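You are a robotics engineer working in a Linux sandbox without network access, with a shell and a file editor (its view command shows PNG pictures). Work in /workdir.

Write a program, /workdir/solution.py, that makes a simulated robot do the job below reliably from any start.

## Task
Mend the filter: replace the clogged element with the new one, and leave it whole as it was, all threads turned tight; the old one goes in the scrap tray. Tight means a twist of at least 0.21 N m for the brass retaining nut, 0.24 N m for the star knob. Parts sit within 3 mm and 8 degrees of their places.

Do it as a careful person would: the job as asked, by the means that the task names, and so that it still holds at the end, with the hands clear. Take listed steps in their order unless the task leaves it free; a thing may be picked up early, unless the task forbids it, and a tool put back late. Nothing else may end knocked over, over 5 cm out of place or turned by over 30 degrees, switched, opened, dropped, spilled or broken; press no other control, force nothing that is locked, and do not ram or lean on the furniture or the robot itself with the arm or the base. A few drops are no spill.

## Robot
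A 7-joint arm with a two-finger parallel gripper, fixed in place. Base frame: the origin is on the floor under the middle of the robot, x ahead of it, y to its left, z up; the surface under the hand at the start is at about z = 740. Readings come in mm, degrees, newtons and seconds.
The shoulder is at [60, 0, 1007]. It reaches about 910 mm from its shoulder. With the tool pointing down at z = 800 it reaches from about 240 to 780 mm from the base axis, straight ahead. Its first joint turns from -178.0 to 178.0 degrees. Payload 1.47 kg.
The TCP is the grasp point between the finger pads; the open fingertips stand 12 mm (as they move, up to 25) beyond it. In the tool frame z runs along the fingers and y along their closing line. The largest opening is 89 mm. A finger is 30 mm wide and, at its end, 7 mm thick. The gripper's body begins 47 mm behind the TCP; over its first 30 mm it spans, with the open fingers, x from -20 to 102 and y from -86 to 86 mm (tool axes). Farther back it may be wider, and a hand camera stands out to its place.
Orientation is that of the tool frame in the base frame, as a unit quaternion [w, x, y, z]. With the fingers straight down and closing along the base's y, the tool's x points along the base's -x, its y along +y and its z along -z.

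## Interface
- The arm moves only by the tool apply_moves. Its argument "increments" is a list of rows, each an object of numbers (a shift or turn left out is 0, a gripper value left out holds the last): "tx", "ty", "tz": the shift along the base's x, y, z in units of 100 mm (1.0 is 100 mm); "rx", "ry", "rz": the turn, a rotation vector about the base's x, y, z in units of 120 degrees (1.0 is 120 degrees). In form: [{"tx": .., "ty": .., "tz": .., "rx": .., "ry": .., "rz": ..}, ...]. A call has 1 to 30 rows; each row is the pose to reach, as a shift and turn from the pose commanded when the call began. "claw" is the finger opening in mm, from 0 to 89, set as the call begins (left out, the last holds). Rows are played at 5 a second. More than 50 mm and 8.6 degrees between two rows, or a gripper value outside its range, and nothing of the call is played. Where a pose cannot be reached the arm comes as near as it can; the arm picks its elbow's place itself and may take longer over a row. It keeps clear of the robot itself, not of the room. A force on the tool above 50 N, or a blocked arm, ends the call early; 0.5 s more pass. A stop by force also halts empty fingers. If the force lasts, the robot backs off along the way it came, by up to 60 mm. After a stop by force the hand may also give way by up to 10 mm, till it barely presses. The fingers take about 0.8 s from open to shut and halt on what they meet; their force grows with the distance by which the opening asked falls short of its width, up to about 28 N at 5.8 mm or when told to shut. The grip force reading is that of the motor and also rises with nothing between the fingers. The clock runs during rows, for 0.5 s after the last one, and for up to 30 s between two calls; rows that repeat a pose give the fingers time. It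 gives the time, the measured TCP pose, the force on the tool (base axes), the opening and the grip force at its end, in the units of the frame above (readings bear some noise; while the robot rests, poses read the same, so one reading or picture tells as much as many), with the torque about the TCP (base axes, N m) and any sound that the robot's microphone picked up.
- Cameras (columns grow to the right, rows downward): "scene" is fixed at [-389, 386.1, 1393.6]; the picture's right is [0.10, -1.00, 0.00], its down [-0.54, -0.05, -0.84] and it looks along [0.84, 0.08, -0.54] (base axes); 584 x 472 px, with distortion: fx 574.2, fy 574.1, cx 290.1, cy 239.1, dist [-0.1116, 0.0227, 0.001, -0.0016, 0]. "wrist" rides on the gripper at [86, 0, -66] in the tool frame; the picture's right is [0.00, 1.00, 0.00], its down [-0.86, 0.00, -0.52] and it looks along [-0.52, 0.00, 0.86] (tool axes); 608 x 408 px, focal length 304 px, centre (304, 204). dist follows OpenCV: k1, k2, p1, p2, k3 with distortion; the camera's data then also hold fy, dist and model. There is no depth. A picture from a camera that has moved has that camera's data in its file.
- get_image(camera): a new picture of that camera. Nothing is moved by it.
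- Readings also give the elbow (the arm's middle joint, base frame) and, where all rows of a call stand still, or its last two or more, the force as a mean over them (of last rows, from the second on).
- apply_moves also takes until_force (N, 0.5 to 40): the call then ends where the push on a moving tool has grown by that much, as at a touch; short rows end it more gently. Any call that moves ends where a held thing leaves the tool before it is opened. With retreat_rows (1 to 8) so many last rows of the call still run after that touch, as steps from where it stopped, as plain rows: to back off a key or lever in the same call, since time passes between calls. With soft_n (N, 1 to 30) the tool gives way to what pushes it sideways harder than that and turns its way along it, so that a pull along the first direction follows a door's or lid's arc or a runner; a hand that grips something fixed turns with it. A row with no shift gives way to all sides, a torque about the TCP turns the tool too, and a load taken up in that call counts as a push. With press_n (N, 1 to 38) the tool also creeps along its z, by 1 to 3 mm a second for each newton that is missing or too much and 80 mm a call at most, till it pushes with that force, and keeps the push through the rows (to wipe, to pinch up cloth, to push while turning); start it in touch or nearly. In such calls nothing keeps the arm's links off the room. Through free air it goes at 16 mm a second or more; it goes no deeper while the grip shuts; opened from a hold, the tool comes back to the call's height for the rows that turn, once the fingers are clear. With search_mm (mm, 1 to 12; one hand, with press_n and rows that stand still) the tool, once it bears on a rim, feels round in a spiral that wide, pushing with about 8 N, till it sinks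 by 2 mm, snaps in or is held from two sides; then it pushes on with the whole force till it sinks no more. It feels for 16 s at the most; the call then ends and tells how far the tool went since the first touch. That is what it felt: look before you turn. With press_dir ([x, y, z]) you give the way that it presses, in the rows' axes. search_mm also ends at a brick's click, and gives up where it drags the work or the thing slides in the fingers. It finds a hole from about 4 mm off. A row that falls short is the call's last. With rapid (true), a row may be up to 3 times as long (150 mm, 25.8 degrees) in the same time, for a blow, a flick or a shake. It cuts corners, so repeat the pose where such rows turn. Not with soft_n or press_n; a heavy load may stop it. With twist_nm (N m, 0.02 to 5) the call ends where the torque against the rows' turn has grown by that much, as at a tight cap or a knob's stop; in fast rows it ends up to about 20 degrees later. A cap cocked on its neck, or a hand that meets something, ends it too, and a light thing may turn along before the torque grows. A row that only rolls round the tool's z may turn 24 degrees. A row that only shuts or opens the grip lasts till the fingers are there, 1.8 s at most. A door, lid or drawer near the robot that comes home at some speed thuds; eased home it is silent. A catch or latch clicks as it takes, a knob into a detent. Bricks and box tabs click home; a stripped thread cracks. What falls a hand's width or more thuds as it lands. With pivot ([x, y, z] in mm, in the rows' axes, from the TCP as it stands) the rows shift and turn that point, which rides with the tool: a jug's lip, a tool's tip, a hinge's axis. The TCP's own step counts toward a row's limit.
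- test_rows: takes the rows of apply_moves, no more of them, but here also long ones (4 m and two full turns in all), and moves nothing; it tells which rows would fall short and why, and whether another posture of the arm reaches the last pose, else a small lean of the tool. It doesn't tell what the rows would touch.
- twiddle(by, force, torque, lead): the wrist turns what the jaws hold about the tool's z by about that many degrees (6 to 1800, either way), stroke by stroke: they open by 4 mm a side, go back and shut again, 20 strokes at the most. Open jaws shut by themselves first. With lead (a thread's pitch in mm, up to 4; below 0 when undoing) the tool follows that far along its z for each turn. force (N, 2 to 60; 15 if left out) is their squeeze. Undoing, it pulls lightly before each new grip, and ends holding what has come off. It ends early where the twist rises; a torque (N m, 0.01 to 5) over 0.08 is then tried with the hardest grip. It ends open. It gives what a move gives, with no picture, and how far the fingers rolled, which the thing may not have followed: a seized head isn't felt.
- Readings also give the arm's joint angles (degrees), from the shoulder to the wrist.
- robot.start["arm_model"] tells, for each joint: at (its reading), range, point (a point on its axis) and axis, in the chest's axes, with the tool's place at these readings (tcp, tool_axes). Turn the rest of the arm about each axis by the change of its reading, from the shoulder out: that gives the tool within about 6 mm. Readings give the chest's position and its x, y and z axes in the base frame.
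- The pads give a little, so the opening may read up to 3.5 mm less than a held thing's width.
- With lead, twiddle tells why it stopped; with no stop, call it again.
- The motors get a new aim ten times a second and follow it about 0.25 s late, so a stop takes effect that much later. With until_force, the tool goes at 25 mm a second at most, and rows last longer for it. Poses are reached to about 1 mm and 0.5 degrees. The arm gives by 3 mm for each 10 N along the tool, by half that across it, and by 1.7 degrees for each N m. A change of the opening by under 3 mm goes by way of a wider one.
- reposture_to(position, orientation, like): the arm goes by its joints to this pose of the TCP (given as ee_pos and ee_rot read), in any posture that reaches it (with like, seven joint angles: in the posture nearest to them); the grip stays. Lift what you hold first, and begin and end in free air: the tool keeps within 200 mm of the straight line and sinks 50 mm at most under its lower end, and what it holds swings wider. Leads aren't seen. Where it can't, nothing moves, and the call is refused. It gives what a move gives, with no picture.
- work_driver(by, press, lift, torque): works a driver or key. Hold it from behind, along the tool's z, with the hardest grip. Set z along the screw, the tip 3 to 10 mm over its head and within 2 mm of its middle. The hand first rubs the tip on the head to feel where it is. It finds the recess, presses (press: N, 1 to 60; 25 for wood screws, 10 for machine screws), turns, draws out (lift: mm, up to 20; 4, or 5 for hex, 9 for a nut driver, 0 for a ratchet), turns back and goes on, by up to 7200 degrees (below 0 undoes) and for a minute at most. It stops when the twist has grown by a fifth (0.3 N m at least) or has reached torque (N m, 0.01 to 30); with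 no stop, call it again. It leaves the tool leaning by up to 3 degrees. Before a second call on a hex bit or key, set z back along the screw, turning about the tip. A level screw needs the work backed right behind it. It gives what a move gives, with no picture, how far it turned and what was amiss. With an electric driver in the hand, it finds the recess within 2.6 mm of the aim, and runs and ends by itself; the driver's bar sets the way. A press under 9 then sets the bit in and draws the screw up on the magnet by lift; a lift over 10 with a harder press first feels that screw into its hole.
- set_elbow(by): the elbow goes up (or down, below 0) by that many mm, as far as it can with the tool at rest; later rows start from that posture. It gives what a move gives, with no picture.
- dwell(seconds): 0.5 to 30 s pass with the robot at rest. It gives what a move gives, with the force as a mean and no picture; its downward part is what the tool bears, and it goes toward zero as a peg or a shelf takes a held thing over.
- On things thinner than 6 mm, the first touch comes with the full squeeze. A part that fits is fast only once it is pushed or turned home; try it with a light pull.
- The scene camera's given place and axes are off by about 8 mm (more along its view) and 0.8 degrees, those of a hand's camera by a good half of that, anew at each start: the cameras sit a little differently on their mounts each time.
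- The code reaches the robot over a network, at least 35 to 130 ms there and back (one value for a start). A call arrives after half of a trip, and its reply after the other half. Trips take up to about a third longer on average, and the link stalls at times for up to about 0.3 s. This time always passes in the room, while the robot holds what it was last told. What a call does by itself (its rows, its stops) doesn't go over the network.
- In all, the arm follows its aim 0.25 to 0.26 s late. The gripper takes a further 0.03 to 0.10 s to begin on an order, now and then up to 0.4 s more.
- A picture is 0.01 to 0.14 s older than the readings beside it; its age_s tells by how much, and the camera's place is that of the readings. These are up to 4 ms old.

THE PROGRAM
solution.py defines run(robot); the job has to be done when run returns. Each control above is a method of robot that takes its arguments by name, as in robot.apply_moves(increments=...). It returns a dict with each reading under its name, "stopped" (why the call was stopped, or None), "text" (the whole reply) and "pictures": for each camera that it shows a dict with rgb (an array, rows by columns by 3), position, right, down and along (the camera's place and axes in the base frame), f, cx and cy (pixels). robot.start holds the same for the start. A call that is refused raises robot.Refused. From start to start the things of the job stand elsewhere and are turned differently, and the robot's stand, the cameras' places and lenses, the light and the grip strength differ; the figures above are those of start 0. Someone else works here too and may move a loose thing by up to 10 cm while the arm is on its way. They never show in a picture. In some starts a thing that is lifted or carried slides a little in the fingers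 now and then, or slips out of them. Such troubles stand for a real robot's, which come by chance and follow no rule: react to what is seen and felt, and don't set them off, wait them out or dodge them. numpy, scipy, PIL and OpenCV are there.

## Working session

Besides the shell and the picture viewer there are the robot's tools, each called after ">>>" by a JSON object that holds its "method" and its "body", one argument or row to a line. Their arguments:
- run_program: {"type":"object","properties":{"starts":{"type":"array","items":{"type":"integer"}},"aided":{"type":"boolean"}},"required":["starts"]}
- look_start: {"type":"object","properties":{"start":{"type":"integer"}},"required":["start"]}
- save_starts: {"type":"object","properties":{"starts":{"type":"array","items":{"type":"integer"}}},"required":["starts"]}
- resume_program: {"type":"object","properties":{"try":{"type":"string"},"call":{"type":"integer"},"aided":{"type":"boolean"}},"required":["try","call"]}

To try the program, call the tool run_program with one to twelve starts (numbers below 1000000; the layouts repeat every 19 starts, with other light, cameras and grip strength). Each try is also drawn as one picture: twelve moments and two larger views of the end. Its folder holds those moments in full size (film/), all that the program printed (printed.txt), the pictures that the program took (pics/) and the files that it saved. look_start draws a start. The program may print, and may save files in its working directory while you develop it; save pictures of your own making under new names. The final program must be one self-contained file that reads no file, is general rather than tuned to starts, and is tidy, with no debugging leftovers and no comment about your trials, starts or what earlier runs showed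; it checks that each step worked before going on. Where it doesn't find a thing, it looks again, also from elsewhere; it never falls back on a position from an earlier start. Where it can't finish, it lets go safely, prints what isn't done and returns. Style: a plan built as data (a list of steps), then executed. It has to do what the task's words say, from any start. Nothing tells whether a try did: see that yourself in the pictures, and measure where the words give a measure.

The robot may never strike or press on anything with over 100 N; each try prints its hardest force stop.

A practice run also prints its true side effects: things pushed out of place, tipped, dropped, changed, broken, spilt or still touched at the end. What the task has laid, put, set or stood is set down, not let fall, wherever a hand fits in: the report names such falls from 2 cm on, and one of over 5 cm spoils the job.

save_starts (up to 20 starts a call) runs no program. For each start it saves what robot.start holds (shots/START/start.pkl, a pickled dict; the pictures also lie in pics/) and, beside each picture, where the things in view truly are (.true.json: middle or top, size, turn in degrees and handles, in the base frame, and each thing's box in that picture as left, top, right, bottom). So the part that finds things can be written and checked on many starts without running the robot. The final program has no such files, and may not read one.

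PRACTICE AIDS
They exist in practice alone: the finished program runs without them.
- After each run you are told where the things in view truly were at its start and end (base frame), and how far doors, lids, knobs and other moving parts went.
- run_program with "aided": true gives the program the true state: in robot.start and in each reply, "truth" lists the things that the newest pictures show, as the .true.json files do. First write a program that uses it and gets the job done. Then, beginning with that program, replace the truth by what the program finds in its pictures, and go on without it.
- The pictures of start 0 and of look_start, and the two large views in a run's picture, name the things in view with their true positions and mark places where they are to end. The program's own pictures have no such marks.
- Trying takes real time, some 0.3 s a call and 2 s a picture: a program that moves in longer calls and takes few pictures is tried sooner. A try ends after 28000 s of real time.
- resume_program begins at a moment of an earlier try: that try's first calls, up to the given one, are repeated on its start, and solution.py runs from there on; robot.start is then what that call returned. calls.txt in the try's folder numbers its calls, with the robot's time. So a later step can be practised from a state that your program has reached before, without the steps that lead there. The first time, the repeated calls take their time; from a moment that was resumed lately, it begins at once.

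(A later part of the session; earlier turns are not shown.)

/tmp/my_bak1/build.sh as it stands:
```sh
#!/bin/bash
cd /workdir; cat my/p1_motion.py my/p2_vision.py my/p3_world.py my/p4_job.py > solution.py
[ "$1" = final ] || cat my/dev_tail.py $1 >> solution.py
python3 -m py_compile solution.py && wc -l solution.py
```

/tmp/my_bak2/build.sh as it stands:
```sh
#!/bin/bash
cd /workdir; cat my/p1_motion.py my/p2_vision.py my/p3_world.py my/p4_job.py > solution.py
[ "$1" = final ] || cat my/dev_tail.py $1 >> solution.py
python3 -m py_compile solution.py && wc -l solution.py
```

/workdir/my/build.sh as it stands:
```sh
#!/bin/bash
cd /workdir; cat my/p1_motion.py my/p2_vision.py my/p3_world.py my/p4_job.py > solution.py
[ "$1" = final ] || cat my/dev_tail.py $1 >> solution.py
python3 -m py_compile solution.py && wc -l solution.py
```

```bash
cd /workdir && cat my/p3_world.py
```

```text
# ---------------------------------------------------------------------------------------------
# The things of the job. Heights count from the kit board's top.
# ---------------------------------------------------------------------------------------------

TABLE = -18
ROD_TIP = 142

# Scores from which a thing counts as seen: where it is known to be, in a new place, and beyond doubt.
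LIKELY, FOUND, CERTAIN = 0.4, 0.5, 0.62

PLATE = Solid(rectangle(150, 110), [(0.7, 0, "grey"), (1, 0, "grey"), (1, 9.5, "grey"), (0.7, 9.5, None)],
              backdrop="wood")
TRAY = Solid(rectangle(119, 119), [(0, 0, "red"), (1, 0, "red"), (1, 30, "red"), (0.6, 30, "red"), (0, 30, None)])
HOUSING = Solid(circle(28.7), [(0.9, 32, "teal"), (1, 32, "teal"), (1, 120.2, "teal"), (0.95, 122, "teal"),
                               (0.6, 122, None)])


@dataclass(eq=False)
class Thing:
    """Something loose. Its pose is that of the middle of its foot, with z along its axis."""
    name: str
    solid: Solid
    hull: tuple                 # (radius, height) of the rims that it can rest on
    tilts: tuple = (0,)         # of its axis when it rests
    period: int = 0             # the turn about its axis after which it looks the same; 0 if round
    riders: tuple = ()          # corners of convex bodies on it that hide part of its solid
    pose: Pose = None

    @property
    def radius(self):
        return max(r for r, _ in self.hull)

    @property
    def height(self):
        return max(z for _, z in self.hull)

    @property
    def middle(self):
        return UP * self.height / 2

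    @property
    def centre(self):
        return self.pose.to_world(self.middle)

    @property
    def tilt(self):
        return angle_between(self.pose.axis, UP)

    def corners(self, pose):
        """Points a little outside its surface."""
        return pose.to_world(self.solid.points + 1.5 * unit(self.solid.points - self.middle))

    def stature(self, tilt):
        """How high its centre is over the surface when it rests at this tilt."""
        sin, cos = abs(np.sin(np.radians(tilt))), np.cos(np.radians(tilt))
        return max(r * sin + (self.height / 2 - z) * cos for r, z in self.hull)

    def moved(self, pose, rows):
        """Its pose after a shift and a turn about its centre, from six numbers or rows of six."""
        centre = pose.to_world(self.middle)
        return Pose.of(rows).shifted(centre) @ pose.shifted(-centre)

    def pushed(self, pose, rows):
        """Its pose after a level shift and turn, from x, y and angle or rows of these."""
        return self.moved(pose, np.insert(rows, [2, 2, 2], 0, axis=-1))

    def unhidden(self, view, pose):
        return view.without([pose.to_world(rider) for rider in self.riders])

    def judge(self, pose, views):
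        """Fit a rough pose to the pictures' edges. Returns a score from 0 to 1 and the fitted pose."""
        def adjusted(x):
            return self.pushed(pose @ Pose.of([0, 0, 0, 0, 0, x[3]]), x[:3])

        views = [self.unhidden(view, pose) for view in views]
        x, _ = fit_edges([self.solid], views, lambda x, view: view.camera.inverse() @ adjusted(x), (2, 2, 4, 4))
        fitted = adjusted(x)
        scores = [self.solid.match(view, self.moved(fitted, np.zeros((1, 6))), 0.5)[0]
                  * self.solid.sharpness(view, fitted) for view in views]
        return np.prod(scores) ** (0.5 / len(views)), fitted


@dataclass(eq=False)
class Part(Thing):
    """A part of the filter. All of them go over its centre rod."""
    width: float = 0            # between the jaws
    pinch: float = 0            # where on its axis the pads bear
    seat: float = 0             # height of its foot when fitted
    pitch: float = 0            # of its thread
    tight: float = 0            # the least twist, N m
    reversible: bool = False

    @property
    def thread_start(self):
        return self.seat + 6 * self.pitch

    def either_way(self):
        """The poses that stand for how it lies."""
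        flipped = self.pose @ Pose.of([0, 0, self.height, 0, 180, 0])
        return [self.pose, flipped] if self.reversible else [self.pose]


def element(name, paper):
    solid = Solid(circle(19.9), [(0.35, 0, "grey"), (1, 0, "grey"), (1, 4, paper), (1, 52, "grey"),
                                 (1, 56, "grey"), (0.35, 56, None)],
                  [(5.2, 54, 1), (5.2, 2, -1), (20, 52, 0), (19.6, 6, 0)])
    return Part(name, solid, ((20, 0), (20, 56)), (0, 90), width=39.5, pinch=49, seat=38, reversible=True)


def make_parts():
    knob = Solid(circle(18.6, lobes=3.2), [(0.5, 9, "grey"), (1, 9, "dark"), (1, 20.3, "grey"), (0.87, 23, "grey"),
                                           (0, 23, None)], [(8, 0, -1), (3.5, 0, -1)])
    cover = Solid(circle(28.7), [(0.9, 0, "teal"), (1, 0, "teal"), (1, 88.2, "teal"), (0.95, 90, "cool"),
                                 (0.17, 90, None)], [(4.9, 90, 1), (26, 0, -1)])
    nut = Solid(circle(16.1), [(0.6, 5, "yellow"), (0.96, 5, "yellow"), (1, 5.7, "yellow"), (1, 16.3, "yellow"),
                               (0.96, 17, "yellow"), (0.38, 17, None)], [(6, 17, 1), (9.5, 0, -1), (6, 0, -1)])
    return {
        "knob": Part("star knob", knob, ((8, 0), (17, 9), (17, 23)), (0, 40, 90, 180), 72,
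                     width=34.3, pinch=14, seat=122, pitch=1.0, tight=0.24),
        "cover": Part("cover", cover, ((29, 0), (29, 90)), (0, 90, 180), width=58, pinch=66, seat=32),
        "nut": Part("retaining nut", nut, ((9.5, 0), (16, 5), (16, 17)), (0, 90, 180),
                    width=31, pinch=14.5, seat=94, pitch=1.5, tight=0.21),
        "old": element("clogged element", "dark"),
        "new": element("new element", "yellow"),
    }


class Block:
    """An obstacle: a rectangle with rounded corners, drawn out along its pose's z. Distances to it
    count `leeway` times, so that the fingers may come close to the surface they work on."""

    def __init__(self, pose, size, height, radius=0.0, leeway=1.0, bears=True):
        self.pose, self.height, self.radius, self.leeway, self.bears = pose, height, radius, leeway, bears
        self.half = np.array(size) / 2
        self.bulky = radius + self.half.min() > 10

    def level_gap(self, points):
        side = abs(self.pose.to_local(points)[..., :2]) - self.half
        return np.linalg.norm(np.maximum(side, 0), axis=-1) + np.minimum(side.max(-1), 0) - self.radius

    def gap(self, points):
        level = self.level_gap(points)
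        upward = abs((points - self.pose.p) @ self.pose.axis - self.height / 2) - self.height / 2
        return np.where((level > 0) & (upward > 0), np.hypot(level, upward), np.maximum(level, upward))


class Bench:
    """The work place as last seen. Its frame lies on the kit board where the filter was found, with
    x along the board and y away from the robot."""

    def __init__(self, frame, parts):
        self.frame, self.parts = frame, parts
        riders = [np.array(list(product((-x, x), (-y, y), (10, top))))
                  for x, y, top in ((38, 38, 33), (66, 8, 30), (26, 26, 130))]
        self.filter = Thing("filter", PLATE, ((55, 0), (55, 9.5)), period=180, riders=riders, pose=frame)
        self.tray = Thing("scrap tray", TRAY, ((60, 0), (60, 30)), period=90)
        self.ground = [Block(self.at(0, 0, TABLE - 50), (4000, 4000), 50, leeway=6),
                       Block(self.at(0, 20, TABLE), (540, 300), -TABLE, leeway=6)]
        self.neighbours = [Block(self.at(-650, 100, TABLE), (600, 500), 28, bears=False),
                           Block(self.at(-730, 100, TABLE), (600, 500), 120, bears=False)]
        self.leaflet = []

    def at(self, x, y, z):
        return self.frame @ Pose.of([x, y, z, 0, 0, 0])

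    def height_of(self, p):
        return p[2] - self.frame.p[2]

    def rod(self, height):
        """The point of the filter's rod at this height."""
        return at_height(self.filter.pose.p, self.frame.p[2] + height)

    def on_rod(self, thing):
        return thing in self.parts and thing.pose is not None and level_distance(thing.centre, self.rod(0)) < 6

    def in_tray(self, part):
        return abs(self.tray.pose.to_local(part.centre)[:2]).max() < 50

    def put(self, thing, pose):
        """Note a thing's new pose. What is on the filter's rod goes along with the filter."""
        for part in self.parts:
            if thing is self.filter and self.on_rod(part):
                part.pose = part.pose.shifted(at_height(pose.p - thing.pose.p, 0))
        thing.pose = pose

    def obstacles(self, but=None):
        """What stands in the way of the hand, or of the thing `but`."""
        blocks = self.ground + self.neighbours + self.leaflet
        if but in (self.filter, self.tray):
            return blocks
        plate = self.filter.pose
        blocks += [Block(plate, (150, 110), 10, leeway=4), Block(plate, (70, 70), 32, leeway=2),
                   Block(plate, (130, 14), 29, leeway=2, bears=False), Block(plate, (0, 0), ROD_TIP, 6, bears=False)]
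        for part in self.parts:
            if part is not but and part.pose is not None:
                blocks.append(Block(part.pose, (0, 0), part.height, part.radius, bears=self.on_rod(part)))
        if self.tray.pose is not None:
            blocks.append(Block(self.tray.pose, (120, 120), 4, leeway=6))
            for side in range(4):
                wall = self.tray.pose @ Pose.of([*58 * direction(90 * side), 0, 0, 90 * side])
                blocks.append(Block(wall, (4, 120), 30, leeway=2, bears=False))
        return blocks

    def floor(self, points, but=None):
        """The height of the surface under the points."""
        return np.max([np.where(b.level_gap(points) < 0, b.pose.p[2] + b.height, 0)
                       for b in self.obstacles(but) if b.bears], axis=0)

    def clearance(self, points, radii=0.0, but=None):
        return min(((b.gap(points) - radii) * b.leeway).min() for b in self.obstacles(but))

    def resting(self, thing, rows, tilt):
        """The poses of a thing at rest, from rows of x, y, heading and the turn about its own axis."""
        centres = np.c_[rows[:, :2], np.zeros(len(rows))]
        centres[:, 2] = self.floor(centres, thing) + thing.stature(tilt)
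        R = Rotation.from_euler("ZYZ", np.insert(rows[:, 2:], 1, tilt, axis=1), degrees=True).as_matrix()
        return Pose((centres - R @ thing.middle)[:, None], R)

    def grid(self, xs, ys):
        return self.frame.to_world(np.array([(x, y, 0.0) for x in xs for y in ys]))

    def free_spots(self, part):
        """Places on the board, best first: roomy, near the filter and in easy reach."""
        spots = self.grid(range(-225, 226, 25), range(-90, 131, 22))
        reach = np.linalg.norm((spots - SHOULDER)[:, :2], axis=1)
        cost = 0.2 * np.linalg.norm(spots - self.rod(0), axis=1) + np.maximum(abs(reach - 480) - 110, 0)
        for block in self.obstacles(part)[len(self.ground):]:
            room = block.gap(spots + UP * 8) - part.radius
            wanted = 35 + max(part.height, min(block.height, 90)) / np.sqrt(block.leeway)
            cost += np.where(room < 15, np.inf, np.maximum(wanted - room, 0) ** 2 / 50)
        return [spots[i] for i in np.argsort(cost) if np.isfinite(cost[i])]

    # -- Finding things in pictures

    def mark_leaflet(self, views):
        """Add the leaflet to the obstacles. It leans back from the line where paper meets wood."""
        def lines(rows):
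            return Pose.of(np.c_[rows[:, :2], np.tile([self.frame.p[2] + TABLE, 0, 0], (len(rows), 1)), rows[:, 2]])

        def score(rows, coarse):
            def seen(view, colour, behind):
                points = lines(rows).to_world(np.array([(x, behind, 0) for x in range(-205, 206, 10)]))
                return lookup(view.colours[colour] * view.clear, view.pixels(view.camera.to_local(points)))
            d = 3 + 12 * coarse
            return np.max([seen(v, "paper", d) * seen(v, "wood", -d) - seen(v, "wood", d) / 2 for v in views],
                          axis=0).mean(1)

        along = heading(self.frame.R[:, 0])
        seeds = [(x, y, along + h) for x, y, _ in self.grid(range(-200, 201, 50), range(150, 400, 12))
                 for h in range(-30, 31, 5)]
        row, value = climb(score, seeds, (25, 25, 3), brood=60)
        if value > 0.15:
            sheet = lines(row[None])[0] @ Pose.of([0, 0, 0, 54, 0, 0]) @ Pose.of([0, 165, -200, 0, 0, 0])
            self.leaflet = [Block(sheet, (430, 330), 200, bears=False)]

    def in_sight(self, eye, points, but):
        """Which of the points, of shape (n, 1, 3), no bulky thing hides from the eye."""
        rays = points + unit(eye - points) * np.arange(0, 200, 20)[:, None]
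        return np.min([b.gap(rays).min(1) for b in self.obstacles(but) if b.height > 30 and b.bulky], axis=0) > 0

    def agreement(self, thing, poses, views, slack):
        """How well the views show the thing at each of the poses that have room and are in sight."""
        centres = poses.to_world(thing.middle[None])
        room = np.min([b.gap(centres)[:, 0] for b in self.obstacles(thing)], axis=0)
        scores = [thing.solid.match(view, poses, slack) * self.in_sight(view.camera.p, centres, thing)
                  for view in views]
        return np.mean(scores, axis=0) * (room > min(map(thing.stature, thing.tilts)) - 2)

    def search(self, thing, views, spots, spacing):
        """The likeliest pose near any of the spots for each way that a thing can rest."""
        for tilt in thing.tilts:
            headings = np.arange(0, 360, 20) if tilt % 180 else [0]
            spins = np.arange(0, thing.period, 18) if thing.period else [0]
            centres = self.resting(thing, np.c_[spots, np.zeros(len(spots))], tilt).to_world(thing.middle[None])
            around = centres + np.c_[circle(0.6 * thing.radius, 6), np.zeros(6)]
            tint = np.mean([view.share(thing.solid.colours, around) for view in views], axis=0)
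            best = [spots[i, :2] for i in np.argsort(-tint)[:6000 // len(headings) // len(spins)] if tint[i] > 0.3]
            seeds = [(*spot, *angles) for spot in best for angles in product(headings, spins)]
            if seeds:
                row, _ = climb(
                    lambda rows, coarse: self.agreement(thing, self.resting(thing, rows, tilt), views, spacing * coarse),
                    seeds, (spacing / 2, spacing / 2, 8 if tilt % 180 else 0, 8 if thing.period else 0), keep=16)
                yield self.resting(thing, row[None], tilt)[0]

    def search_propped(self, thing, pose, views):
        """The likeliest pose near a resting one, should the thing be propped up on something."""
        def poses(rows):
            return thing.moved(pose, np.c_[rows[:, :2], abs(rows[:, 2]), rows[:, 3:]])

        row, _ = climb(lambda rows, coarse: self.agreement(thing, poses(rows), views, 4 * coarse),
                       np.zeros((16, 6)), (4, 4, 5, 15, 15, 15), rounds=8, keep=16, brood=50)
        return poses(row[None])[0]

    def search_near(self, thing, view):
        """The likeliest pose of a thing that has at most been pushed a little."""
        view = thing.unhidden(view, thing.pose)
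        seeds = list(product(range(-16, 17, 4), range(-16, 17, 4), range(-24, 25, 12)))
        row, _ = climb(lambda rows, coarse: thing.solid.match(view, thing.pushed(thing.pose, rows), 4 * coarse),
                       seeds, (2, 2, 6))
        return thing.pushed(thing.pose, row)

    def search_rod(self, part, view):
        """The likeliest pose of a part on the rod."""
        def poses(rows):
            zero = np.zeros((len(rows), 2))
            return Pose.of(np.c_[zero, np.maximum(rows[:, 0], part.seat), zero, rows[:, 1]]).shifted(self.rod(0))

        seeds = [(z, spin) for z in range(int(part.seat), ROD_TIP + 2, 3) for spin in range(0, part.period + 1, 12)]
        row, _ = climb(lambda rows, coarse: part.solid.match(view, poses(rows), 3 * coarse),
                       seeds, (1.5, 6 if part.period else 0))
        return poses(row[None])[0]

    def best_guess(self, thing, views, spots, spacing):
        """The score and the pose that best explain the views, of all near the spots."""
        poses = list(self.search(thing, views, spots, spacing))
        if thing in self.parts and level_distance(spots.T, self.rod(0)).min() < spacing:
            poses += [self.search_rod(thing, view) for view in views]
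        finds = [thing.judge(pose, views) for pose in poses]
        if thing in self.parts and len(views) > 1 and all(score < CERTAIN for score, _ in finds):
            propped = [thing.judge(self.search_propped(thing, pose, views), views) for pose in poses]
            finds += [(score - 0.08, pose) for score, pose in propped]
        return max(finds, key=lambda find: find[0], default=(0, None))

    def recognise(self, thing, view, needed=LIKELY):
        """Whether the view shows a thing about where and as it was. If so, its pose is updated."""
        if self.on_rod(thing) and not self.recognise(self.filter, view):
            return False
        search = self.search_rod if self.on_rod(thing) else self.search_near
        score, pose = thing.judge(search(thing, view), [view])
        if score > needed:
            self.put(thing, pose)
        return score > needed


def find_housing(view, spots, spacing):
    """The bench frame that best explains a teal can on a dark plate on wood, and its score."""
    def frames(rows):
        return Pose.of(np.c_[rows[:, :2], np.tile([spots[0, 2], 0, 0], (len(rows), 1)), rows[:, 2]])

    def score(rows, coarse):
        can, plate = (solid.match(view, frames(rows), spacing * coarse) for solid in (HOUSING, PLATE))
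        wood = view.share(["wood"], frames(rows).to_world(np.c_[rectangle(180, 140, 6), np.zeros(24)]))
        return np.sqrt(can * plate) * wood

    teal = view.share(["teal"], spots[:, None] + np.c_[circle(15, 6), np.tile([70, 110], 3)])
    seeds = [(p[0], p[1], outward(p) - 90 + h) for p in spots[teal > 0.4] for h in range(-75, 76, 15)]
    if not seeds:
        return None, 0.0
    row, value = climb(score, seeds, (spacing / 2, spacing / 2, 6))
    return frames(row[None])[0], value
```

```bash
cd /workdir && sed -n 1,420p my/p4_job.py
```

```text
# ---------------------------------------------------------------------------------------------
# The job
# ---------------------------------------------------------------------------------------------

BOARD_TOP = 758.0       # first guess; the filter's pictures give the true height
TWIST = 0.4             # N m, what both threads are tightened to
IN_LINE = 12            # degrees between a part's axis and the fingers that count as in line
STROKE = 216            # degrees of one turn of the wrist on a thread
NUDGES = [(0, 0), (0, 0), *circle(1.1, 5), (0, 0), *circle(2.1, 9)]     # where a part feels for the rod


def lean(held):
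    """The angle, about the closing line, between a held part's axis and the fingers."""
    return np.degrees(np.arctan2(-held.axis[0], -held.axis[2]))


class Job:
    def __init__(self, robot):
        self.robot, self.arm = robot, Arm(robot)
        self.mount = self.arm.pose.inverse() @ camera_pose(robot.start["pictures"]["wrist"])
        self.parts = make_parts()
        self.bench = None
        self.held = None        # the part in the hand
        self.in_hand = None     # its pose in the tool's frame

    @property
    def load(self):
        """The held part's pose."""
        return self.arm.pose @ self.in_hand

    # -- Moving

    def move(self, *goals, **options):
        """Move, and make sure that what is held stays. Returns whether an asked-for touch came."""
        stopped = self.arm.move(*goals, **options)
        if self.held and (self.arm.gap < self.held.width - 8 or "left the" in (stopped or "")):
            part, self.held = self.held, None
            raise Trouble(f"the {part.name} slipped out of the fingers")
        if stopped and "until_force" not in options:
            raise Trouble(f"the arm was stopped: {stopped}")
        return bool(stopped)

    def clearance(self, poses, gaps=None, but=None, loaded=True):
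        """How far the arm, and what it holds, stay from all else at these poses."""
        spheres = hand_spheres(gaps or [self.arm.gap])
        if self.held and loaded:
            spheres = np.r_[spheres, np.insert(self.in_hand.to_world(self.held.solid.points[::3]), 3, 0, axis=1)]
        spheres = np.concatenate([np.r_[np.c_[q.to_world(spheres[:, :3]), spheres[:, 3]], forearm_spheres(q)]
                                  for q in poses])
        return self.bench.clearance(spheres[:, :3], spheres[:, 3], but)

    def travel(self, goal, settle=2):
        """Go to a pose by the lowest way that is clear."""
        def raised(pose, z):
            pose = pose.at_height(max(z, pose.p[2]))
            for _ in range(30):
                if stretch(pose) > 628:
                    pose = pose.shifted(-5 * direction(outward(pose.p)))
            return pose

        start = self.arm.aim
        needed = min(18, self.clearance([start, goal]) - 2)
        heights = np.arange(max(start.p[2], goal.p[2]), 1180, 20)
        for route in [[goal]] + [[raised(start, z), raised(goal, z), goal] for z in heights]:
            poses = self.arm.path(route, 15)
            if not poses or min(map(stretch, poses)) > 200 and self.clearance(poses) > needed:
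                self.move(*route, settle=settle)
                return
        raise Trouble("there is no clear way for the arm")

    def open_to(self, gap):
        if abs(self.arm.gap - gap) > 3:
            self.arm.grip(gap)

    # -- Looking

    def picture(self):
        """The hand camera's view, less the fingers."""
        tool = self.arm.pose
        view = View(self.robot.get_image(camera="wrist")["pictures"]["wrist"], tool @ self.mount, tool)
        return view.without([tool.to_world(finger) for finger in finger_hulls(self.arm.gap)])

    def look(self):
        """The hand camera's view past the fingers and what they hold."""
        return self.picture().without([self.held.corners(self.load)] if self.held else [])

    def views(self, wishes, but=None):
        """Pictures from those viewpoints, each a target, distance, facing and pitch, that can be had."""
        if not self.held:
            self.open_to(89)
        ray = self.mount.R @ unit(np.array([0, -0.3 if self.held else 0, 1]))
        for target, distance, facing, wished in wishes:
            for pitch in sorted(range(0, 41, 10), key=lambda pitch: abs(pitch - wished)):
                pose = tool_pose(target, facing, pitch)
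                pose = pose.shifted(-pose.R @ (self.mount.p + distance * ray))
                if (within_reach(pose) and stretch(pose) > 300 and self.clearance([pose]) > 25
                        and (not but or self.bench.in_sight((pose @ self.mount).p, target[None, None], but))):
                    self.travel(pose)
                    yield self.look()
                    break

    def overviews(self):
        """Pictures of the bench from one side after the other."""
        away = heading(self.bench.frame.R[:, 1])
        return self.views((self.bench.at(x, y, 0).p, distance, away + aside, 20) for x, y, distance, aside in (
            (0, 60, 430, 0), (-170, 110, 330, 35), (170, 60, 330, -35), (-120, -40, 330, -70),
            (120, -40, 330, 70), (0, 170, 330, 0), (-200, 200, 330, 90), (200, 200, 330, -90)))

    def examine(self, thing, point):
        """Look at a point from three sides. Returns whether the thing is there; if so, notes how it lies."""
        views = []
        for asides in ((100, 80, 120, 60), (0, 25, -25), (-100, -80, -120, -60)):
            wishes = ((point, distance + 2 * thing.radius, outward(point) + aside, 0)
                      for aside, distance in product(asides, (150, 220)))
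            views += islice(self.views(wishes, thing), 1)
        spots = point + [(x, y, 0) for x, y in product(range(-20, 21, 5), repeat=2)]
        score, pose = self.bench.best_guess(thing, views, spots, 5) if views else (0, None)
        if score > FOUND:
            self.bench.put(thing, pose)
        return score > FOUND

    def seek(self, thing):
        """Search the whole bench for a thing, and examine whatever looks like it."""
        spacing = int(np.clip(thing.radius / 2.5, 7, 16))
        spots = self.bench.grid(range(-350, 371, spacing), range(-180, 361, spacing))
        for view in chain([self.look()], self.overviews()):
            score, pose = self.bench.best_guess(thing, [view], spots, spacing)
            if score > LIKELY:
                point = pose.to_world(thing.middle)
                if self.examine(thing, point):
                    return
                spots = spots[level_distance(spots.T, point) > 20]
        raise Trouble(f"the {thing.name} is nowhere to be seen")

    def find(self, thing, needed=LIKELY):
        """Update a thing's pose from where the hand is; if it is not as it was, seek it."""
        if thing.pose is not None and self.bench.recognise(thing, self.look(), needed):
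            return
        if self.bench.on_rod(thing):
            self.find(self.bench.filter)
        self.seek(thing)

    def inspect(self):
        """Measure how the held part sits between the fingers. Unless it has plainly slid, what
        was known of that counts for much."""
        part, view = self.held, self.picture()
        pinch = self.in_hand.to_world(UP * part.pinch)

        def sitting(x):
            tilted = Pose.of(np.insert(x[..., :4], [3, 4], 0, axis=-1)).shifted(pinch)
            return tilted @ (self.in_hand.shifted(-pinch) @ Pose.of(np.insert(x[..., 4:], [0] * 5, 0, axis=-1)))

        def score(rows, coarse):
            usual = 1 - 0.1 * np.tanh(np.linalg.norm(rows[:, :4], axis=1) / 8)
            return usual * part.solid.match(view, view.tool @ sitting(rows), 2 * coarse)

        def fitted(row, spread):
            x, _ = fit_edges([part.solid], [view], lambda x, _: self.mount.inverse() @ sitting(row + x), spread, (3, 2))
            return score((row + x)[None], 0.25)[0] * part.solid.sharpness(view, view.tool @ sitting(row + x)), row + x

        seeds = list(product(range(-20, 21, 4), [0], range(-20, 21, 4), range(-24, 25, 8),
                             range(0, max(part.period, 1), 18)))
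        row, _ = climb(score, seeds, (2, 0.7 if part.period else 0.2, 2, 4, 8 if part.period else 0))
        slid, kept = fitted(row, (1, 0.5, 1, 1.5, 3)), fitted(row * [0, 0, 0, 0, 1], (0.7, 0.4, 0.2, 0.3, 3))
        value, row = slid if slid[0] > kept[0] * (1.1 if np.linalg.norm(slid[1][:4]) > 6 else 2) else kept
        if value < 0.1:
            raise Trouble(f"the {part.name} does not sit well in the fingers")
        self.in_hand = sitting(row)

    # -- Finding the filter

    def sightings(self):
        """Pictures that may show the filter: the fixed camera's, and the hand's from all round."""
        first = outward(self.arm.pose.p)
        for bearing in (first, 45, 0, 90, -45, -90):
            if bearing != first:
                self.move(tool_pose(at_height(SHOULDER + 430 * direction(bearing), 1130), bearing, 20), settle=2)
            picture = self.robot.get_image(camera="scene")["pictures"]["scene"]
            yield View(picture, camera_pose(picture))
            yield self.look()

    def find_filter(self):
        """Find the filter roughly, then measure it and the hand camera's mount together."""
        self.open_to(89)
        self.move(self.arm.aim.at_height(max(self.arm.aim.p[2], 1120)))
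        everywhere = np.array([(x, y, BOARD_TOP) for x in range(-400, 900, 12) for y in range(-850, 850, 12)])
        for view in self.sightings():
            frame, score = find_housing(view, everywhere, 12)
            if score < 0.13:
                continue
            above = tool_pose(at_height(frame.p, 1120), outward(frame.p), 10)
            try:
                self.arm.straighten(above)
            except self.robot.Refused:
                self.move(above)
            self.move(above, settle=2)
            frame, score = find_housing(self.look(), everywhere[np.linalg.norm(everywhere - frame.p, axis=1) < 90], 8)
            if score > 0.2:
                self.calibrate(frame)
                return
        raise Trouble("the filter is nowhere to be seen")

    def calibrate(self, frame):
        views = []
        for aside, ahead, height, pitch in ((100, -30, 240, 14), (90, 0, 178, 0), (0, 35, 195, -18),
                                            (-90, 0, 178, 0), (-100, -30, 240, 14)):
            facing = outward(frame.p) + aside
            self.move(tool_pose(frame.p + ahead * direction(facing) + height * UP, facing, pitch), settle=3)
            views.append(self.look())

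        def relative(x, view):
            return (view.tool @ self.mount @ Pose.of(x[4:])).inverse() @ frame @ Pose.of([*x[:3], 0, 0, x[3]])

        x, share = fit_edges([PLATE, HOUSING], views, relative, (5, 5, 3, 2, 5, 5, 5, 0.6, 0.6, 0.6),
                             reaches=(20, 14, 8, 4, 3, 2))
        if share < 0.5:
            raise Trouble("the filter's outline does not fit its pictures")
        self.mount = self.mount @ Pose.of(x[4:])
        self.bench = Bench(frame @ Pose.of([*x[:3], 0, 0, x[3]]), list(self.parts.values()))
        for name in ("knob", "cover", "nut", "old"):
            self.parts[name].pose = self.bench.at(0, 0, self.parts[name].seat)

    def survey(self):
        """Find the leaflet, the tray and the new element."""
        self.bench.mark_leaflet(list(islice(self.overviews(), 1)))
        for thing in (self.parts["new"], self.bench.tray):
            self.find(thing)

    # -- Picking up and setting down

    def pinching(self, part, pose, facing, pitch):
        """The tool pose that pinches a part resting at `pose`, with the fingertips off the surface
        and, if it is to be stood up from this hold, short of its foot."""
        angle = abs(lean(tool_pose(UP, facing, pitch).inverse() @ pose))
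        pinch = part.pinch if angle < IN_LINE else min(part.pinch, 0.7 * part.height)
        tool = tool_pose(pose.to_world(UP * pinch), facing, pitch).backed(14)
        floor = pose.to_world(part.middle) - UP * part.stature(angle_between(pose.axis, UP))
        for point, normal in [(floor, UP)] + [(pose.p, pose.axis)] * int(angle < 60):
            tips = tool.to_world(fingertips(part.width))
            tool = tool.shifted(normal * max(0, 3.5 - ((tips - point) @ normal).min()))
        return tool

    def has_room(self, tool, part, slack):
        """Whether the open hand can come to this pose along its fingers."""
        way = [tool, tool.backed(30), tool.backed(60)]
        return all(map(within_reach, way)) and self.clearance(way, [part.width, part.width + 18], part, False) > slack

    def plan_grasp(self, part):
        """The tool pose that pinches a part as nearly in line with it as there is room for."""
        if abs(part.pose.axis[2]) > 0.9:
            facings = heading(part.pose.R[:, 0]) + 90 + np.arange(0, 360, 36 if part.period else 12)
        else:
            facings = heading(part.pose.axis) + np.array([0, 180])
        options = []
        for pose, facing, pitch in product(part.either_way(), facings, range(-40, 61, 5)):
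            tool = tool_pose(pose.p, facing, pitch)
            angle = abs(lean(tool.inverse() @ pose))
            if angle < 100 or not part.reversible:
                options.append((angle + abs(wrist_angle(tool)) / 12, pose, facing, pitch))
        options.sort(key=lambda option: option[0])
        for slack, (_, *option) in product((14, 4), options):
            tool = self.pinching(part, *option)
            if self.has_room(tool, part, slack):
                return tool
        raise Trouble(f"the {part.name} lies where the hand cannot get at it")

    def approach(self, part):
        """Bring the open fingers round a part, checking on the way that it is still there."""
        if part.pose is None:
            self.find(part)
        for _ in range(5):
            self.open_to(part.width + 18)
            self.travel(self.plan_grasp(part).backed(60))
            self.find(part)
            grasp = self.plan_grasp(part)
            offset = self.arm.aim.inverse() @ grasp.backed(60)
            if np.linalg.norm(offset.p) > 12 or np.linalg.norm(turn_vector(offset.R)) > 25:
                continue
            self.travel(grasp.backed(45), settle=0)
            before = part.centre
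            touched = self.move(grasp, step=5, settle=2, until_force=5)
            if not touched and self.bench.recognise(part, self.look()) and level_distance(part.centre, before) < 3:
                return
            self.move(grasp.backed(60), step=20, settle=2)
            self.find(part)
        raise Trouble(f"the fingers do not get round the {part.name}")

    def shut_on(self, part):
        if abs(self.arm.grip(0) - part.width) > 4:
            self.arm.grip(part.width + 18)
            raise Trouble(f"the fingers missed the {part.name}")

    def take(self, part):
        """Lift a part that the fingers have shut on clear of the rod or the surface."""
        rise = ROD_TIP + 12 - self.bench.height_of(part.pose.p) if self.bench.on_rod(part) else 25
        self.in_hand = min((self.arm.pose.inverse() @ pose for pose in part.either_way()), key=lambda q: q.axis[2])
        self.held, part.pose = part, None
        self.in_hand.p[1] -= self.in_hand.to_world(UP * part.pinch)[1]
        if self.move(self.arm.aim.shifted(UP * rise), step=5, until_force=12):
            self.move(self.arm.aim.shifted(-UP * rise), step=4, until_force=15)
            self.release(self.load)
            raise Trouble(f"the {part.name} does not come free")

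    def pick(self, part):
        if self.held is part:
            return
        self.approach(part)
        if part.pitch and self.bench.on_rod(part):
            self.unscrew(part)
        else:
            self.shut_on(part)
        self.take(part)

    def release(self, pose):
        """Let go of the held part, which is to rest at this pose, back off and see where it is."""
        part, self.held = self.held, None
        part.pose = pose
        self.arm.grip(part.width + 14)
        self.move(self.arm.aim.backed(60), step=20, settle=2)
        self.find(part, LIKELY if self.bench.on_rod(part) else CERTAIN)

    def carrying(self, centre, facing, tilt=0.0):
        """The tool pose that puts the held part's centre at a point, with its axis at this tilt."""
        tool = tool_pose(centre, facing, tilt - lean(self.in_hand))
        return tool.shifted(-tool.R @ self.in_hand.to_world(self.held.middle))

    def putting(self, spot, facing, tilt):
        """The tool pose at which the held part, or else a fingertip, meets the surface at a spot."""
        floor = self.bench.floor(spot)
        tool = self.carrying(at_height(spot, floor + self.held.stature(tilt)), facing, tilt)
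        return tool.shifted(UP * max(0, floor - tool.to_world(fingertips(self.held.width))[:, 2].min()))

    def plan_rest(self, spots, for_good):
        """The spot, facing and tilt at which to rest the held part: as upright as can be and,
        unless it is to stay there, with room for a better hold."""
        part = self.held
        tilts = [sign * tilt for tilt in part.tilts if tilt % 90 == 0 for sign in (1, -1)[:1 + bool(tilt)]]
        for tilt in (tilt for tilt in tilts if -46 < tilt - lean(self.in_hand) < 61):
            for slack, spot, aside in product((14, 4), spots[:40], sorted(range(-105, 106, 15), key=abs)):
                facing = outward(spot) + aside
                tool = self.putting(spot, facing, tilt)
                if not (self.has_room(tool.shifted(UP * 2.5), part, slack) and within_reach(tool.shifted(UP * 20))
                        and self.clearance([tool.shifted(UP * 5)]) > slack):
                    continue
                if tilt == 0 or for_good or self.has_room(
                        self.pinching(part, tool @ self.in_hand, facing + 180 * (tilt < 0), 60), part, slack):
                    return spot, facing, tilt
        raise Trouble(f"there is no place to set the {part.name} down")

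    def set_down(self, spots, for_good=False):
        """Lower the held part onto the first of the spots that has room, till it touches."""
        part = self.held
        for _ in range(5):
            spot, facing, tilt = self.plan_rest(spots, for_good)
            self.travel(self.putting(spot, facing, tilt).shifted(UP * 25))
            self.inspect()
            if self.plan_rest(spots, for_good)[2] != tilt:
                continue
            goal = self.putting(spot, facing, tilt)
            touched = (self.move(goal.shifted(UP * 8), step=5, until_force=3)
                       or self.move(goal.shifted(-UP * 8), step=2.5, until_force=3))
            if touched and self.arm.pose.p[2] < goal.p[2] + 6:
                rest = self.carrying(at_height(spot, self.bench.floor(spot) + part.stature(tilt)), facing, tilt)
                self.release(rest @ self.in_hand)
                return
            self.move(self.arm.aim.shifted(UP * 30), step=20)
            before = self.in_hand.p
            self.inspect()
            if touched and np.linalg.norm(self.in_hand.p - before) < 4:
                spots = [other for other in spots if level_distance(other, spot) > part.radius]
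        raise Trouble(f"the {part.name} finds no rest")

    # -- Putting a part on the rod

    def over_rod(self, foot):
        """The tool pose that holds the part on the rod's axis with its foot at this height."""
        along, rod = heading(self.bench.filter.pose.R[:, 0]), self.bench.rod(foot)
        facing = min((along, along + 180), key=lambda facing: abs(wrap(facing - outward(rod) - 10)))
        return self.carrying(rod + self.held.middle, facing)

    def has_good_hold(self):
        """Whether the held part can be taken all the way down the rod as it sits in the fingers."""
        part = self.held
        return abs(lean(self.in_hand)) < IN_LINE and self.clearance(
            [self.over_rod(part.thread_start)], [part.width, part.width + 14], loaded=False) > 1.5

    def bring_over_rod(self, part):
        """Hold a part over the rod's tip, setting it down for a new hold as often as it takes."""
        for _ in range(8):
            self.pick(part)
            if self.has_good_hold():
                self.travel(self.over_rod(ROD_TIP + 14))
                self.inspect()
                self.find(self.bench.filter)
                if self.has_good_hold():
                    self.travel(self.over_rod(ROD_TIP + 14), settle=0)
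                    return
            self.set_down(self.bench.free_spots(part))
        raise Trouble(f"the {part.name} does not get in line with the fingers")

    def lower_onto_rod(self, part):
        """Lower the part to its seat or its thread. Where it catches, measure again and try beside."""
        foot = ROD_TIP + 2
        for x, y in NUDGES:
            above = self.over_rod(foot + 3).shifted([x, y, 0])
            rise = min(2 * level_distance(above.p, self.arm.aim.p), 20)
            if foot < ROD_TIP + 2 or rise > 8:
                above = above.shifted(UP * rise)
                self.move(self.arm.aim.at_height(above.p[2]), step=5, until_force=12)
            self.move(above, step=5, settle=2, until_force=8)
            goal = self.over_rod(part.thread_start - 9).shifted([x, y, 0])
            touched = self.move(goal, step=3, until_force=7)
            self.inspect()
            self.bench.recognise(self.bench.filter, self.look())
            foot = self.bench.height_of(self.load.p)
            if touched and foot < part.thread_start + 2.5 and level_distance(self.load.p, self.bench.rod(0)) < 4:
                return
            if not self.has_good_hold():
```

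```bash
cd /workdir && sed -n 421,900p my/p4_job.py; cat my/dev_tail.py; cat my/x_drop.py
```

```text
                break
        raise Trouble(f"the {part.name} does not go over the rod")

    # -- Threads

    def regrip(self, part, wrist):
        """Take a new hold of a part on the rod, with the wrist near this angle."""
        self.open_to(part.width + 13)
        angle = wrist_angle(self.arm.aim) - wrist
        if part.period:
            angle = 36 * round(angle / 36)
        if abs(angle) > 5:
            self.arm.roll(angle)
        hold = self.bench.rod(self.bench.height_of(part.pose.p) + part.pinch + 14)
        self.move(tool_pose(hold, attitude(self.arm.aim)[0]), step=5, settle=2)
        self.shut_on(part)

    def stroke(self, part, angle, **options):
        """Turn a gripped part along its thread. Returns whether the twist ended the stroke."""
        height = self.bench.height_of(part.pose.p)
        rise = np.clip(height + part.pitch * angle / 360, part.seat, max(height, part.thread_start)) - height
        stopped = self.arm.roll(angle, rise, **options)
        part.pose = part.pose @ Pose.of([0, 0, rise, 0, 0, angle])
        return bool(stopped)

    def is_threaded(self, part):
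        """Pull lightly on a gripped part."""
        before = self.arm.aim
        if self.move(before.shifted(UP * 4.5), step=1.5, until_force=5):
            return True
        part.pose = part.pose.shifted(UP * 4.5)
        return False

    def unscrew(self, part):
        for _ in range(20):
            self.regrip(part, STROKE / 2)
            self.stroke(part, STROKE)
            if not self.is_threaded(part):
                return
        raise Trouble(f"the {part.name} does not come off its thread")

    def start_thread(self, part):
        """Turn a part under light pressure till its thread has caught."""
        for _ in range(5):
            self.regrip(part, -STROKE / 2)
            self.stroke(part, -STROKE, pace=12, press_n=3, twist_nm=0.15)
            if self.is_threaded(part):
                return
            self.move(self.arm.aim.shifted(-UP * 4.5), step=1.5, until_force=3)
            part.pose = part.pose.at_height(self.bench.rod(part.thread_start)[2])
        raise Trouble(f"the thread of the {part.name} does not catch")

    def run_down(self, part):
        """Turn a part down to its seat, slowly at the end."""
        for _ in range(20):
            self.regrip(part, -STROKE / 2)
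            near = self.bench.height_of(part.pose.p) - part.seat < 1.7 * part.pitch
            if self.stroke(part, -STROKE, pace=8 if near else 22, twist_nm=0.12):
                return
        raise Trouble(f"the {part.name} does not come to a stop")

    def tighten(self, part):
        """Turn in small steps till the twist is reached or the fingers slip."""
        for _ in range(3):
            self.arm.grip(part.width + 13)
            idle = self.arm.twist
            self.regrip(part, -STROKE / 4)
            twists = []
            while len(twists) < 30 and max(twists, default=0) < TWIST:
                self.arm.roll(-4)
                twists.append(self.arm.twist - idle)
            if max(twists) > 1.3 * part.tight:
                return
        raise Trouble(f"the {part.name} does not get tight")

    # -- The steps of the plan

    def take_off(self, name):
        """Take a part off the filter and rest it on the board."""
        part = self.parts[name]
        self.pick(part)
        self.set_down(self.bench.free_spots(part))
        if self.bench.on_rod(part):
            raise Trouble(f"the {part.name} is still on the filter")

    def scrap(self, name):
        part, tray = self.parts[name], self.bench.tray
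        try:
            self.pick(part)
        except Trouble:
            if part.pose is not None and self.bench.in_tray(part):
                return
            raise
        self.travel(self.carrying(tray.centre + UP * 110, outward(tray.centre), lean(self.in_hand)))
        self.find(tray)
        self.set_down([tray.pose.to_world(np.array([x, y, 0])) for x, y in product((0, -22, 22), repeat=2)], True)
        self.check_tray(name)

    def check_tray(self, name):
        part = self.parts[name]
        self.find(self.bench.tray)
        self.find(part)
        if not self.bench.in_tray(part):
            raise Trouble(f"the {part.name} is not in the tray")

    def is_fitted(self, part, height):
        return self.bench.on_rod(part) and self.bench.height_of(part.pose.p) < height + 3.5

    def check_fitted(self, part, height):
        if not self.is_fitted(part, height):
            raise Trouble(f"the {part.name} does not sit where it should on the filter")

    def put_on(self, name):
        """Lower a part over the rod till it rests on its seat or on the start of its thread."""
        part = self.parts[name]
        self.bring_over_rod(part)
        self.lower_onto_rod(part)
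        self.release(self.load)
        self.check_fitted(part, part.thread_start)

    def screw_tight(self, name):
        part = self.parts[name]
        if not self.is_fitted(part, part.thread_start):
            self.put_on(name)
        self.approach(part)
        self.check_fitted(part, part.thread_start)
        self.start_thread(part)
        self.run_down(part)
        self.tighten(part)
        self.arm.grip(part.width + 14)
        self.move(self.arm.aim.backed(60), step=20, settle=2)
        self.find(part)
        self.check_fitted(part, part.seat)

    def stand_back(self):
        """Leave the hand above the bench, and see from there that the old element is still in the tray."""
        next(self.overviews(), None)
        try:
            self.check_tray("old")
        except Trouble:
            self.scrap("old")
        next(self.overviews(), None)

    # -- When a step goes wrong

    def put_away(self):
        """Rest the held part on the board: with care if that works, else by touch alone."""
        part = self.held
        rise = max(0, ROD_TIP + 14 - self.bench.height_of(self.load.p))
        self.move(self.arm.aim.shifted(UP * rise), step=5, until_force=15)
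        try:
            self.set_down(self.bench.free_spots(part))
        except Trouble:
            if self.held:
                spot = self.bench.free_spots(part)[0]
                self.travel(tool_pose(spot + UP * (part.height + 50), outward(spot)))
                self.move(self.arm.aim.at_height(spot[2]), step=3, until_force=3)
                self.held = None

    def back_off(self):
        """Get the hand empty and into free air."""
        with suppress(Trouble, self.robot.Refused):
            self.move(settle=3)
            if self.held:
                self.put_away()
        if self.held:
            self.arm.move(self.arm.aim.shifted(-UP * 300), step=4, until_force=3)
            self.held = None
        self.arm.grip(min(89, max(self.arm.gap + 14, 50)))
        self.arm.move(self.arm.aim.backed(30), step=5, until_force=15)

    def give_up(self):
        self.arm.move(self.arm.aim.at_height(max(1000, self.arm.aim.p[2])), step=5, until_force=15)


@dataclass
class Step:
    aim: str
    action: callable
    arguments: tuple = ()


PLAN = [
    Step("find the filter", Job.find_filter),
    Step("find the new element and the tray", Job.survey),
    Step("unscrew the star knob", Job.take_off, ("knob",)),
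    Step("lift the cover off", Job.take_off, ("cover",)),
    Step("unscrew the retaining nut", Job.take_off, ("nut",)),
    Step("put the clogged element in the scrap tray", Job.scrap, ("old",)),
    Step("put the new element on", Job.put_on, ("new",)),
    Step("put the retaining nut on", Job.put_on, ("nut",)),
    Step("turn the retaining nut tight", Job.screw_tight, ("nut",)),
    Step("put the cover on", Job.put_on, ("cover",)),
    Step("put the star knob on", Job.put_on, ("knob",)),
    Step("turn the star knob tight", Job.screw_tight, ("knob",)),
    Step("check the result with the hand clear", Job.stand_back),
]


def carry_out(job, step, attempts=6):
    for _ in range(attempts):
        try:
            step.action(job, *step.arguments)
            return True
        except (Trouble, job.robot.Refused) as trouble:
            print(f"{step.aim}: {trouble}")
            job.back_off()
    return False


def run(robot):
    job = Job(robot)
    for i, step in enumerate(PLAN):
        if not carry_out(job, step):
            job.give_up()
            print("Not done: " + "; ".join(left.aim for left in PLAN[i:]))
            return
    print("The filter has its new element and both threads are tight.")


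# ======================= development harness (not part of the final file) =======================
import pickle as _pk, time as _tm, sys as _sys
_N={'knob':'star knob','cover':'filter cover','nut':'brass retaining nut','old':'clogged element','new':'element','filter':'filter head'}
_S=dict(n=0,calls=0,truth={},log=open('log.txt','w'),job=None,pic=None)
def _L(*a):
    j=_S['job']; print(f"[{_S['calls']} t{j.arm.state['t']:.0f}]" if j else '',*a,file=_S['log'],flush=True)
class _Rob:
    def __init__(s,r): s.r=r; s.start=r.start; s.Refused=r.Refused
    def __getattr__(s,n):
        f=getattr(s.r,n)
        def g(**k):
            r=f(**k); _S['calls']+=1
            if n=='get_image':
                _S['pic']=list(r['pictures'].values())[0]; _S['truth']={t['name']:t for t in r.get('truth',[]) if 'centre' in t}
            else:
                o={a:b for a,b in k.items() if a!='increments'}
                if r.get('stopped') or 'press_n' in k or 'sound' in r['text'] or n!='apply_moves':
                    _L('  CALL',n,o if n=='apply_moves' else '',r['ee_pos'],'F',r['ft_force'],'T',r['wrist_torque'][2],'gap',r['finger_gap'],'|',r['stopped'],'|',' '.join(l for l in r['text'].split('\n') if not l.split(':')[0] in('t','ee_pos','ee_rot','ft_force','wrist_torque','finger_gap','grip_force','joint angles','elbow','chest position','chest axes','truth','mean force'))[:400])
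                _S.setdefault('trace',[]).append((r['t'],o,r['ee_pos'],r['ee_rot'],r['ft_force'],r['wrist_torque'],r['finger_gap'],r['grip_force'],r['joint angles'],r['stopped']))
            return r
        return g
def _key(job,th):
    for k,p in job.parts.items():
        if p is th: return k
    return 'tray' if th.name=='scrap tray' else 'filter'
def _err(job,th,pose):
    t=_S['truth'].get(_N.get(_key(job,th),'scrap tray'))
    if pose is None or t is None: return 'no truth' if pose is not None else None
    return f"err {(pose.to_world(th.middle)-t['centre']).round(1)} tilt {angle_between(pose.axis,UP):.1f}/{t['tilt']}"
def _wrap(cls,name,after=None,before=None):
    f=getattr(cls,name)
    def g(s,*a,**k):
        if before: before(s,*a,**k)
        r=f(s,*a,**k)
        if after: after(s,r,*a,**k)
        return r
    setattr(cls,name,g)
def _look(j,v):
    _S['n']+=1; who='/'.join(_sys._getframe(i).f_code.co_name for i in (4,3)).replace('g/',''); d=dict(_S['pic']); T=lambda q:None if q is None else (q.p,q.R)
    d.update(p=v.tool.p,R=v.tool.R,gap=j.arm.gap,truth=_S['truth'],mount=T(j.mount),bench=T(j.bench and j.bench.frame),parts={k:T(p.pose) for k,p in j.parts.items()},tray=T(j.bench and j.bench.tray.pose),filter=T(j.bench and j.bench.filter.pose),
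      leaflet=T(j.bench.leaflet[0].pose) if j.bench and j.bench.leaflet else None,held=j.held and _key(j,j.held),in_hand=T(j.in_hand),who=who,call=_S['calls'])
    _pk.dump(d,open(f"v{_S['n']:03d}.pkl",'wb'))
_wrap(Job,'picture',_look)
def _judge(th,r,p,v): _S.setdefault('sc',[]).append((round(float(r[0]),2),round(angle_between(r[1].axis,UP))))
_wrap(Thing,'judge',_judge)
def _rec(b,r,th,v,*a):
    j=_S['job']; k=_key(j,th); sc=_S.pop('sc',[None])[-1]
    if k=='filter':
        t=_S['truth'].get('filter head'); _S['fil']=f"(filter {sc and sc[0]} at {b.frame.to_local(th.pose.p)[:2].round(1)} e{t and round(level_distance(t['centre'],th.pose.p),1)})"
        if _sys._getframe(2).f_code.co_name=='recognise' and r: return
    _L(f"v{_S['n']} recognise",k,r,sc,*([] if k=='filter' else [_err(j,th,th.pose),th.pose is not None and b.frame.to_local(th.pose.p).round(1)]),_S.pop('fil',''))
_wrap(Bench,'recognise',_rec)
_wrap(Bench,'best_guess',lambda b,r,th,vs,*a:_L(f"v{_S['n']} guess{len(vs)}",_key(_S['job'],th),round(r[0],2),_S.pop('sc',None),_err(_S['job'],th,r[1]),r[1] and b.frame.to_local(r[1].to_world(th.middle)).round()))
_climb=climb
def climb(*a,**k):
    r=_climb(*a,**k); _S['climb']=r[1]; return r
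_fh=find_housing
def find_housing(*a):
    r=_fh(*a); _L('housing',r[0] and (r[0].p.round(1),round(heading(r[0].R[:,0]),1)),round(r[1],2)); return r
_wrap(Job,'inspect',lambda j,r:_L(f"v{_S['n']} inspect",_key(j,j.held),round(_S['climb'],2),'was',_S['was'],'now',j.in_hand.p.round(1),round(lean(j.in_hand),1),_err(j,j.held,j.arm.pose@j.in_hand),'gap',j.arm.gap),lambda j:_S.update(was=(j.in_hand.p.round(1),round(float(lean(j.in_hand)),1))))
_wrap(Job,'calibrate',lambda j,r,f:_L('calibrated',j.bench.frame.p.round(2),round(heading(j.bench.frame.R[:,0]),2),j.mount.p.round(2),_S['truth'].get('filter cover',{}).get('centre')))
_wrap(Job,'plan_grasp',lambda j,r,p:_L('grasp',_key(j,p),r.p.round(1),'wrist',round(wrist_angle(r)),'lean',round(lean(r.inverse()@p.pose))))
_wrap(Job,'plan_rest',lambda j,r,s,g:_L('rest',j.bench.frame.to_local(r[0]).round(),round(wrap(outward(r[0])-r[1])),r[2]))
_wrap(Job,'stroke',lambda j,r,p,a,**k:_L('stroke',_key(j,p),a,k,r,'h',round(j.bench.height_of(p.pose.p),1),'F',j.arm.force,'T',j.arm.twist,'gap',j.arm.gap))
_wrap(Arm,'roll',lambda a,r,x,*_,**k:abs(x)<5 and _L('  tw',a.twist))
_co=carry_out
def carry_out(job,step):
    _L('==== STEP',step.aim); _S['job']=job
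    r=_co(job,step); _pk.dump(_S.get('trace'),open('trace.pkl','wb')); return r
_print=print
def print(*a,**k):
    if 'file' not in k: _L('PRINT',*a)
    _print(*a,**k)
_run=run
def run(robot):
    np.set_printoptions(legacy='1.25',suppress=True)
    _run(_Rob(robot)); print('t',_S['job'].arm.state['t'],'calls',_S['calls'],'pics',_S['n'])

# ---- practice only: drop parts on purpose
_R=np.random.default_rng(); _D=dict(drop=False)
def _stress(j,name):
    p=j.parts[name]
    j.bring_over_rod(p)
    t=_S['truth'].get(_N[name]); _L('OVER ROD',name,t and t['tilt'])
    if not _D['drop']:
        j.set_down(j.bench.free_spots(p)); return
    _D['drop']=False
    spots=j.bench.free_spots(p); spot=spots[_R.integers(min(12,len(spots)))]; a=j.arm.aim
    s=_R.uniform(.25,.9); g=tool_pose(a.p+s*at_height(spot-a.p,0)-UP*0,outward(spot)); j.travel(g)
    j.arm.move(g.shifted(unit(at_height(spot-a.p,0))*_R.uniform(5,40)),step=25,claw=float(p.width+12)); j.arm.grip(0); _L('DROPPED',name)
    j.move(settle=1)
def _arm(j,name): _D['drop']=True
def run(robot):
    np.set_printoptions(legacy='1.25',suppress=True)
    j=Job(_Rob(robot)); res=[]
    for st in PLAN[:5]: 
        if not carry_out(j,st): return
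    lost=set()
    for name in _ORDER:
        if name in lost: continue
        _D['drop']=True; t0=j.arm.state['t']; ok=carry_out(j,Step('stress '+name,_stress,(name,))); res.append((name,ok,round(j.arm.state['t']-t0)))
        if not ok: lost.add(name); j.parts[name].pose=None; j.give_up()
    print(res)
_ORDER=['knob','nut','cover','new','knob','nut','knob','nut']
```

```bash
cd /workdir && my/build.sh && nproc && free -g && cat my/lg.sh my/st.sh && ls runs | tail -5
```

```text
1592 solution.py
2
               total        used        free      shared  buff/cache   available
Mem:               3           0           3           0           0           3
Swap:              0           0           0
#!/bin/bash
# compact view of a log: lg.sh run [from-pattern]
awk -v pat="${2:-STEP}" '$0~pat{p=1} p' /workdir/runs/$1/log.txt | grep -v "CALL.*until_force': 5}.*row's line" | sed "s/array//; s/  */ /g; s/stopped in row \([0-9]*\): the force on the tool changed.*/TOUCH r\1/; s/stopped in row \([0-9]*\): the torque grew.*/TWIST r\1/; s/joints allow a turn about the tool's z of: [^]]*]//; s/CALL apply_moves//; s/; the commanded pose.*//" | awk '/ tw /{printf "%s ",$4; next} {print}' | cut -c1-${3:-230}
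#!/bin/bash
# st.sh run n [lines]: the n-th stress step, compact
awk -v n=$2 '/STEP/{ if($0~/stress/)k++ } k==n' /workdir/runs/$1/log.txt | grep -v "recognise filter True" | sed "s/array//; s/  */ /g; s/stopped in row \([0-9]*\): the force on the tool changed.*/TOUCH r\1/; s/joints allow.*//; s/CALL apply_moves//; s/recognise/rec/; s/'until_force'/uf/; s/(filter.*//; s/was ((\(.*\)) now/\1 ->/; s/ t[0-9]*\]/]/" | cut -c1-${4:-200} | head -${3:-40}
016_start2
016_start7
017_start1
017_start5
017_start9
```

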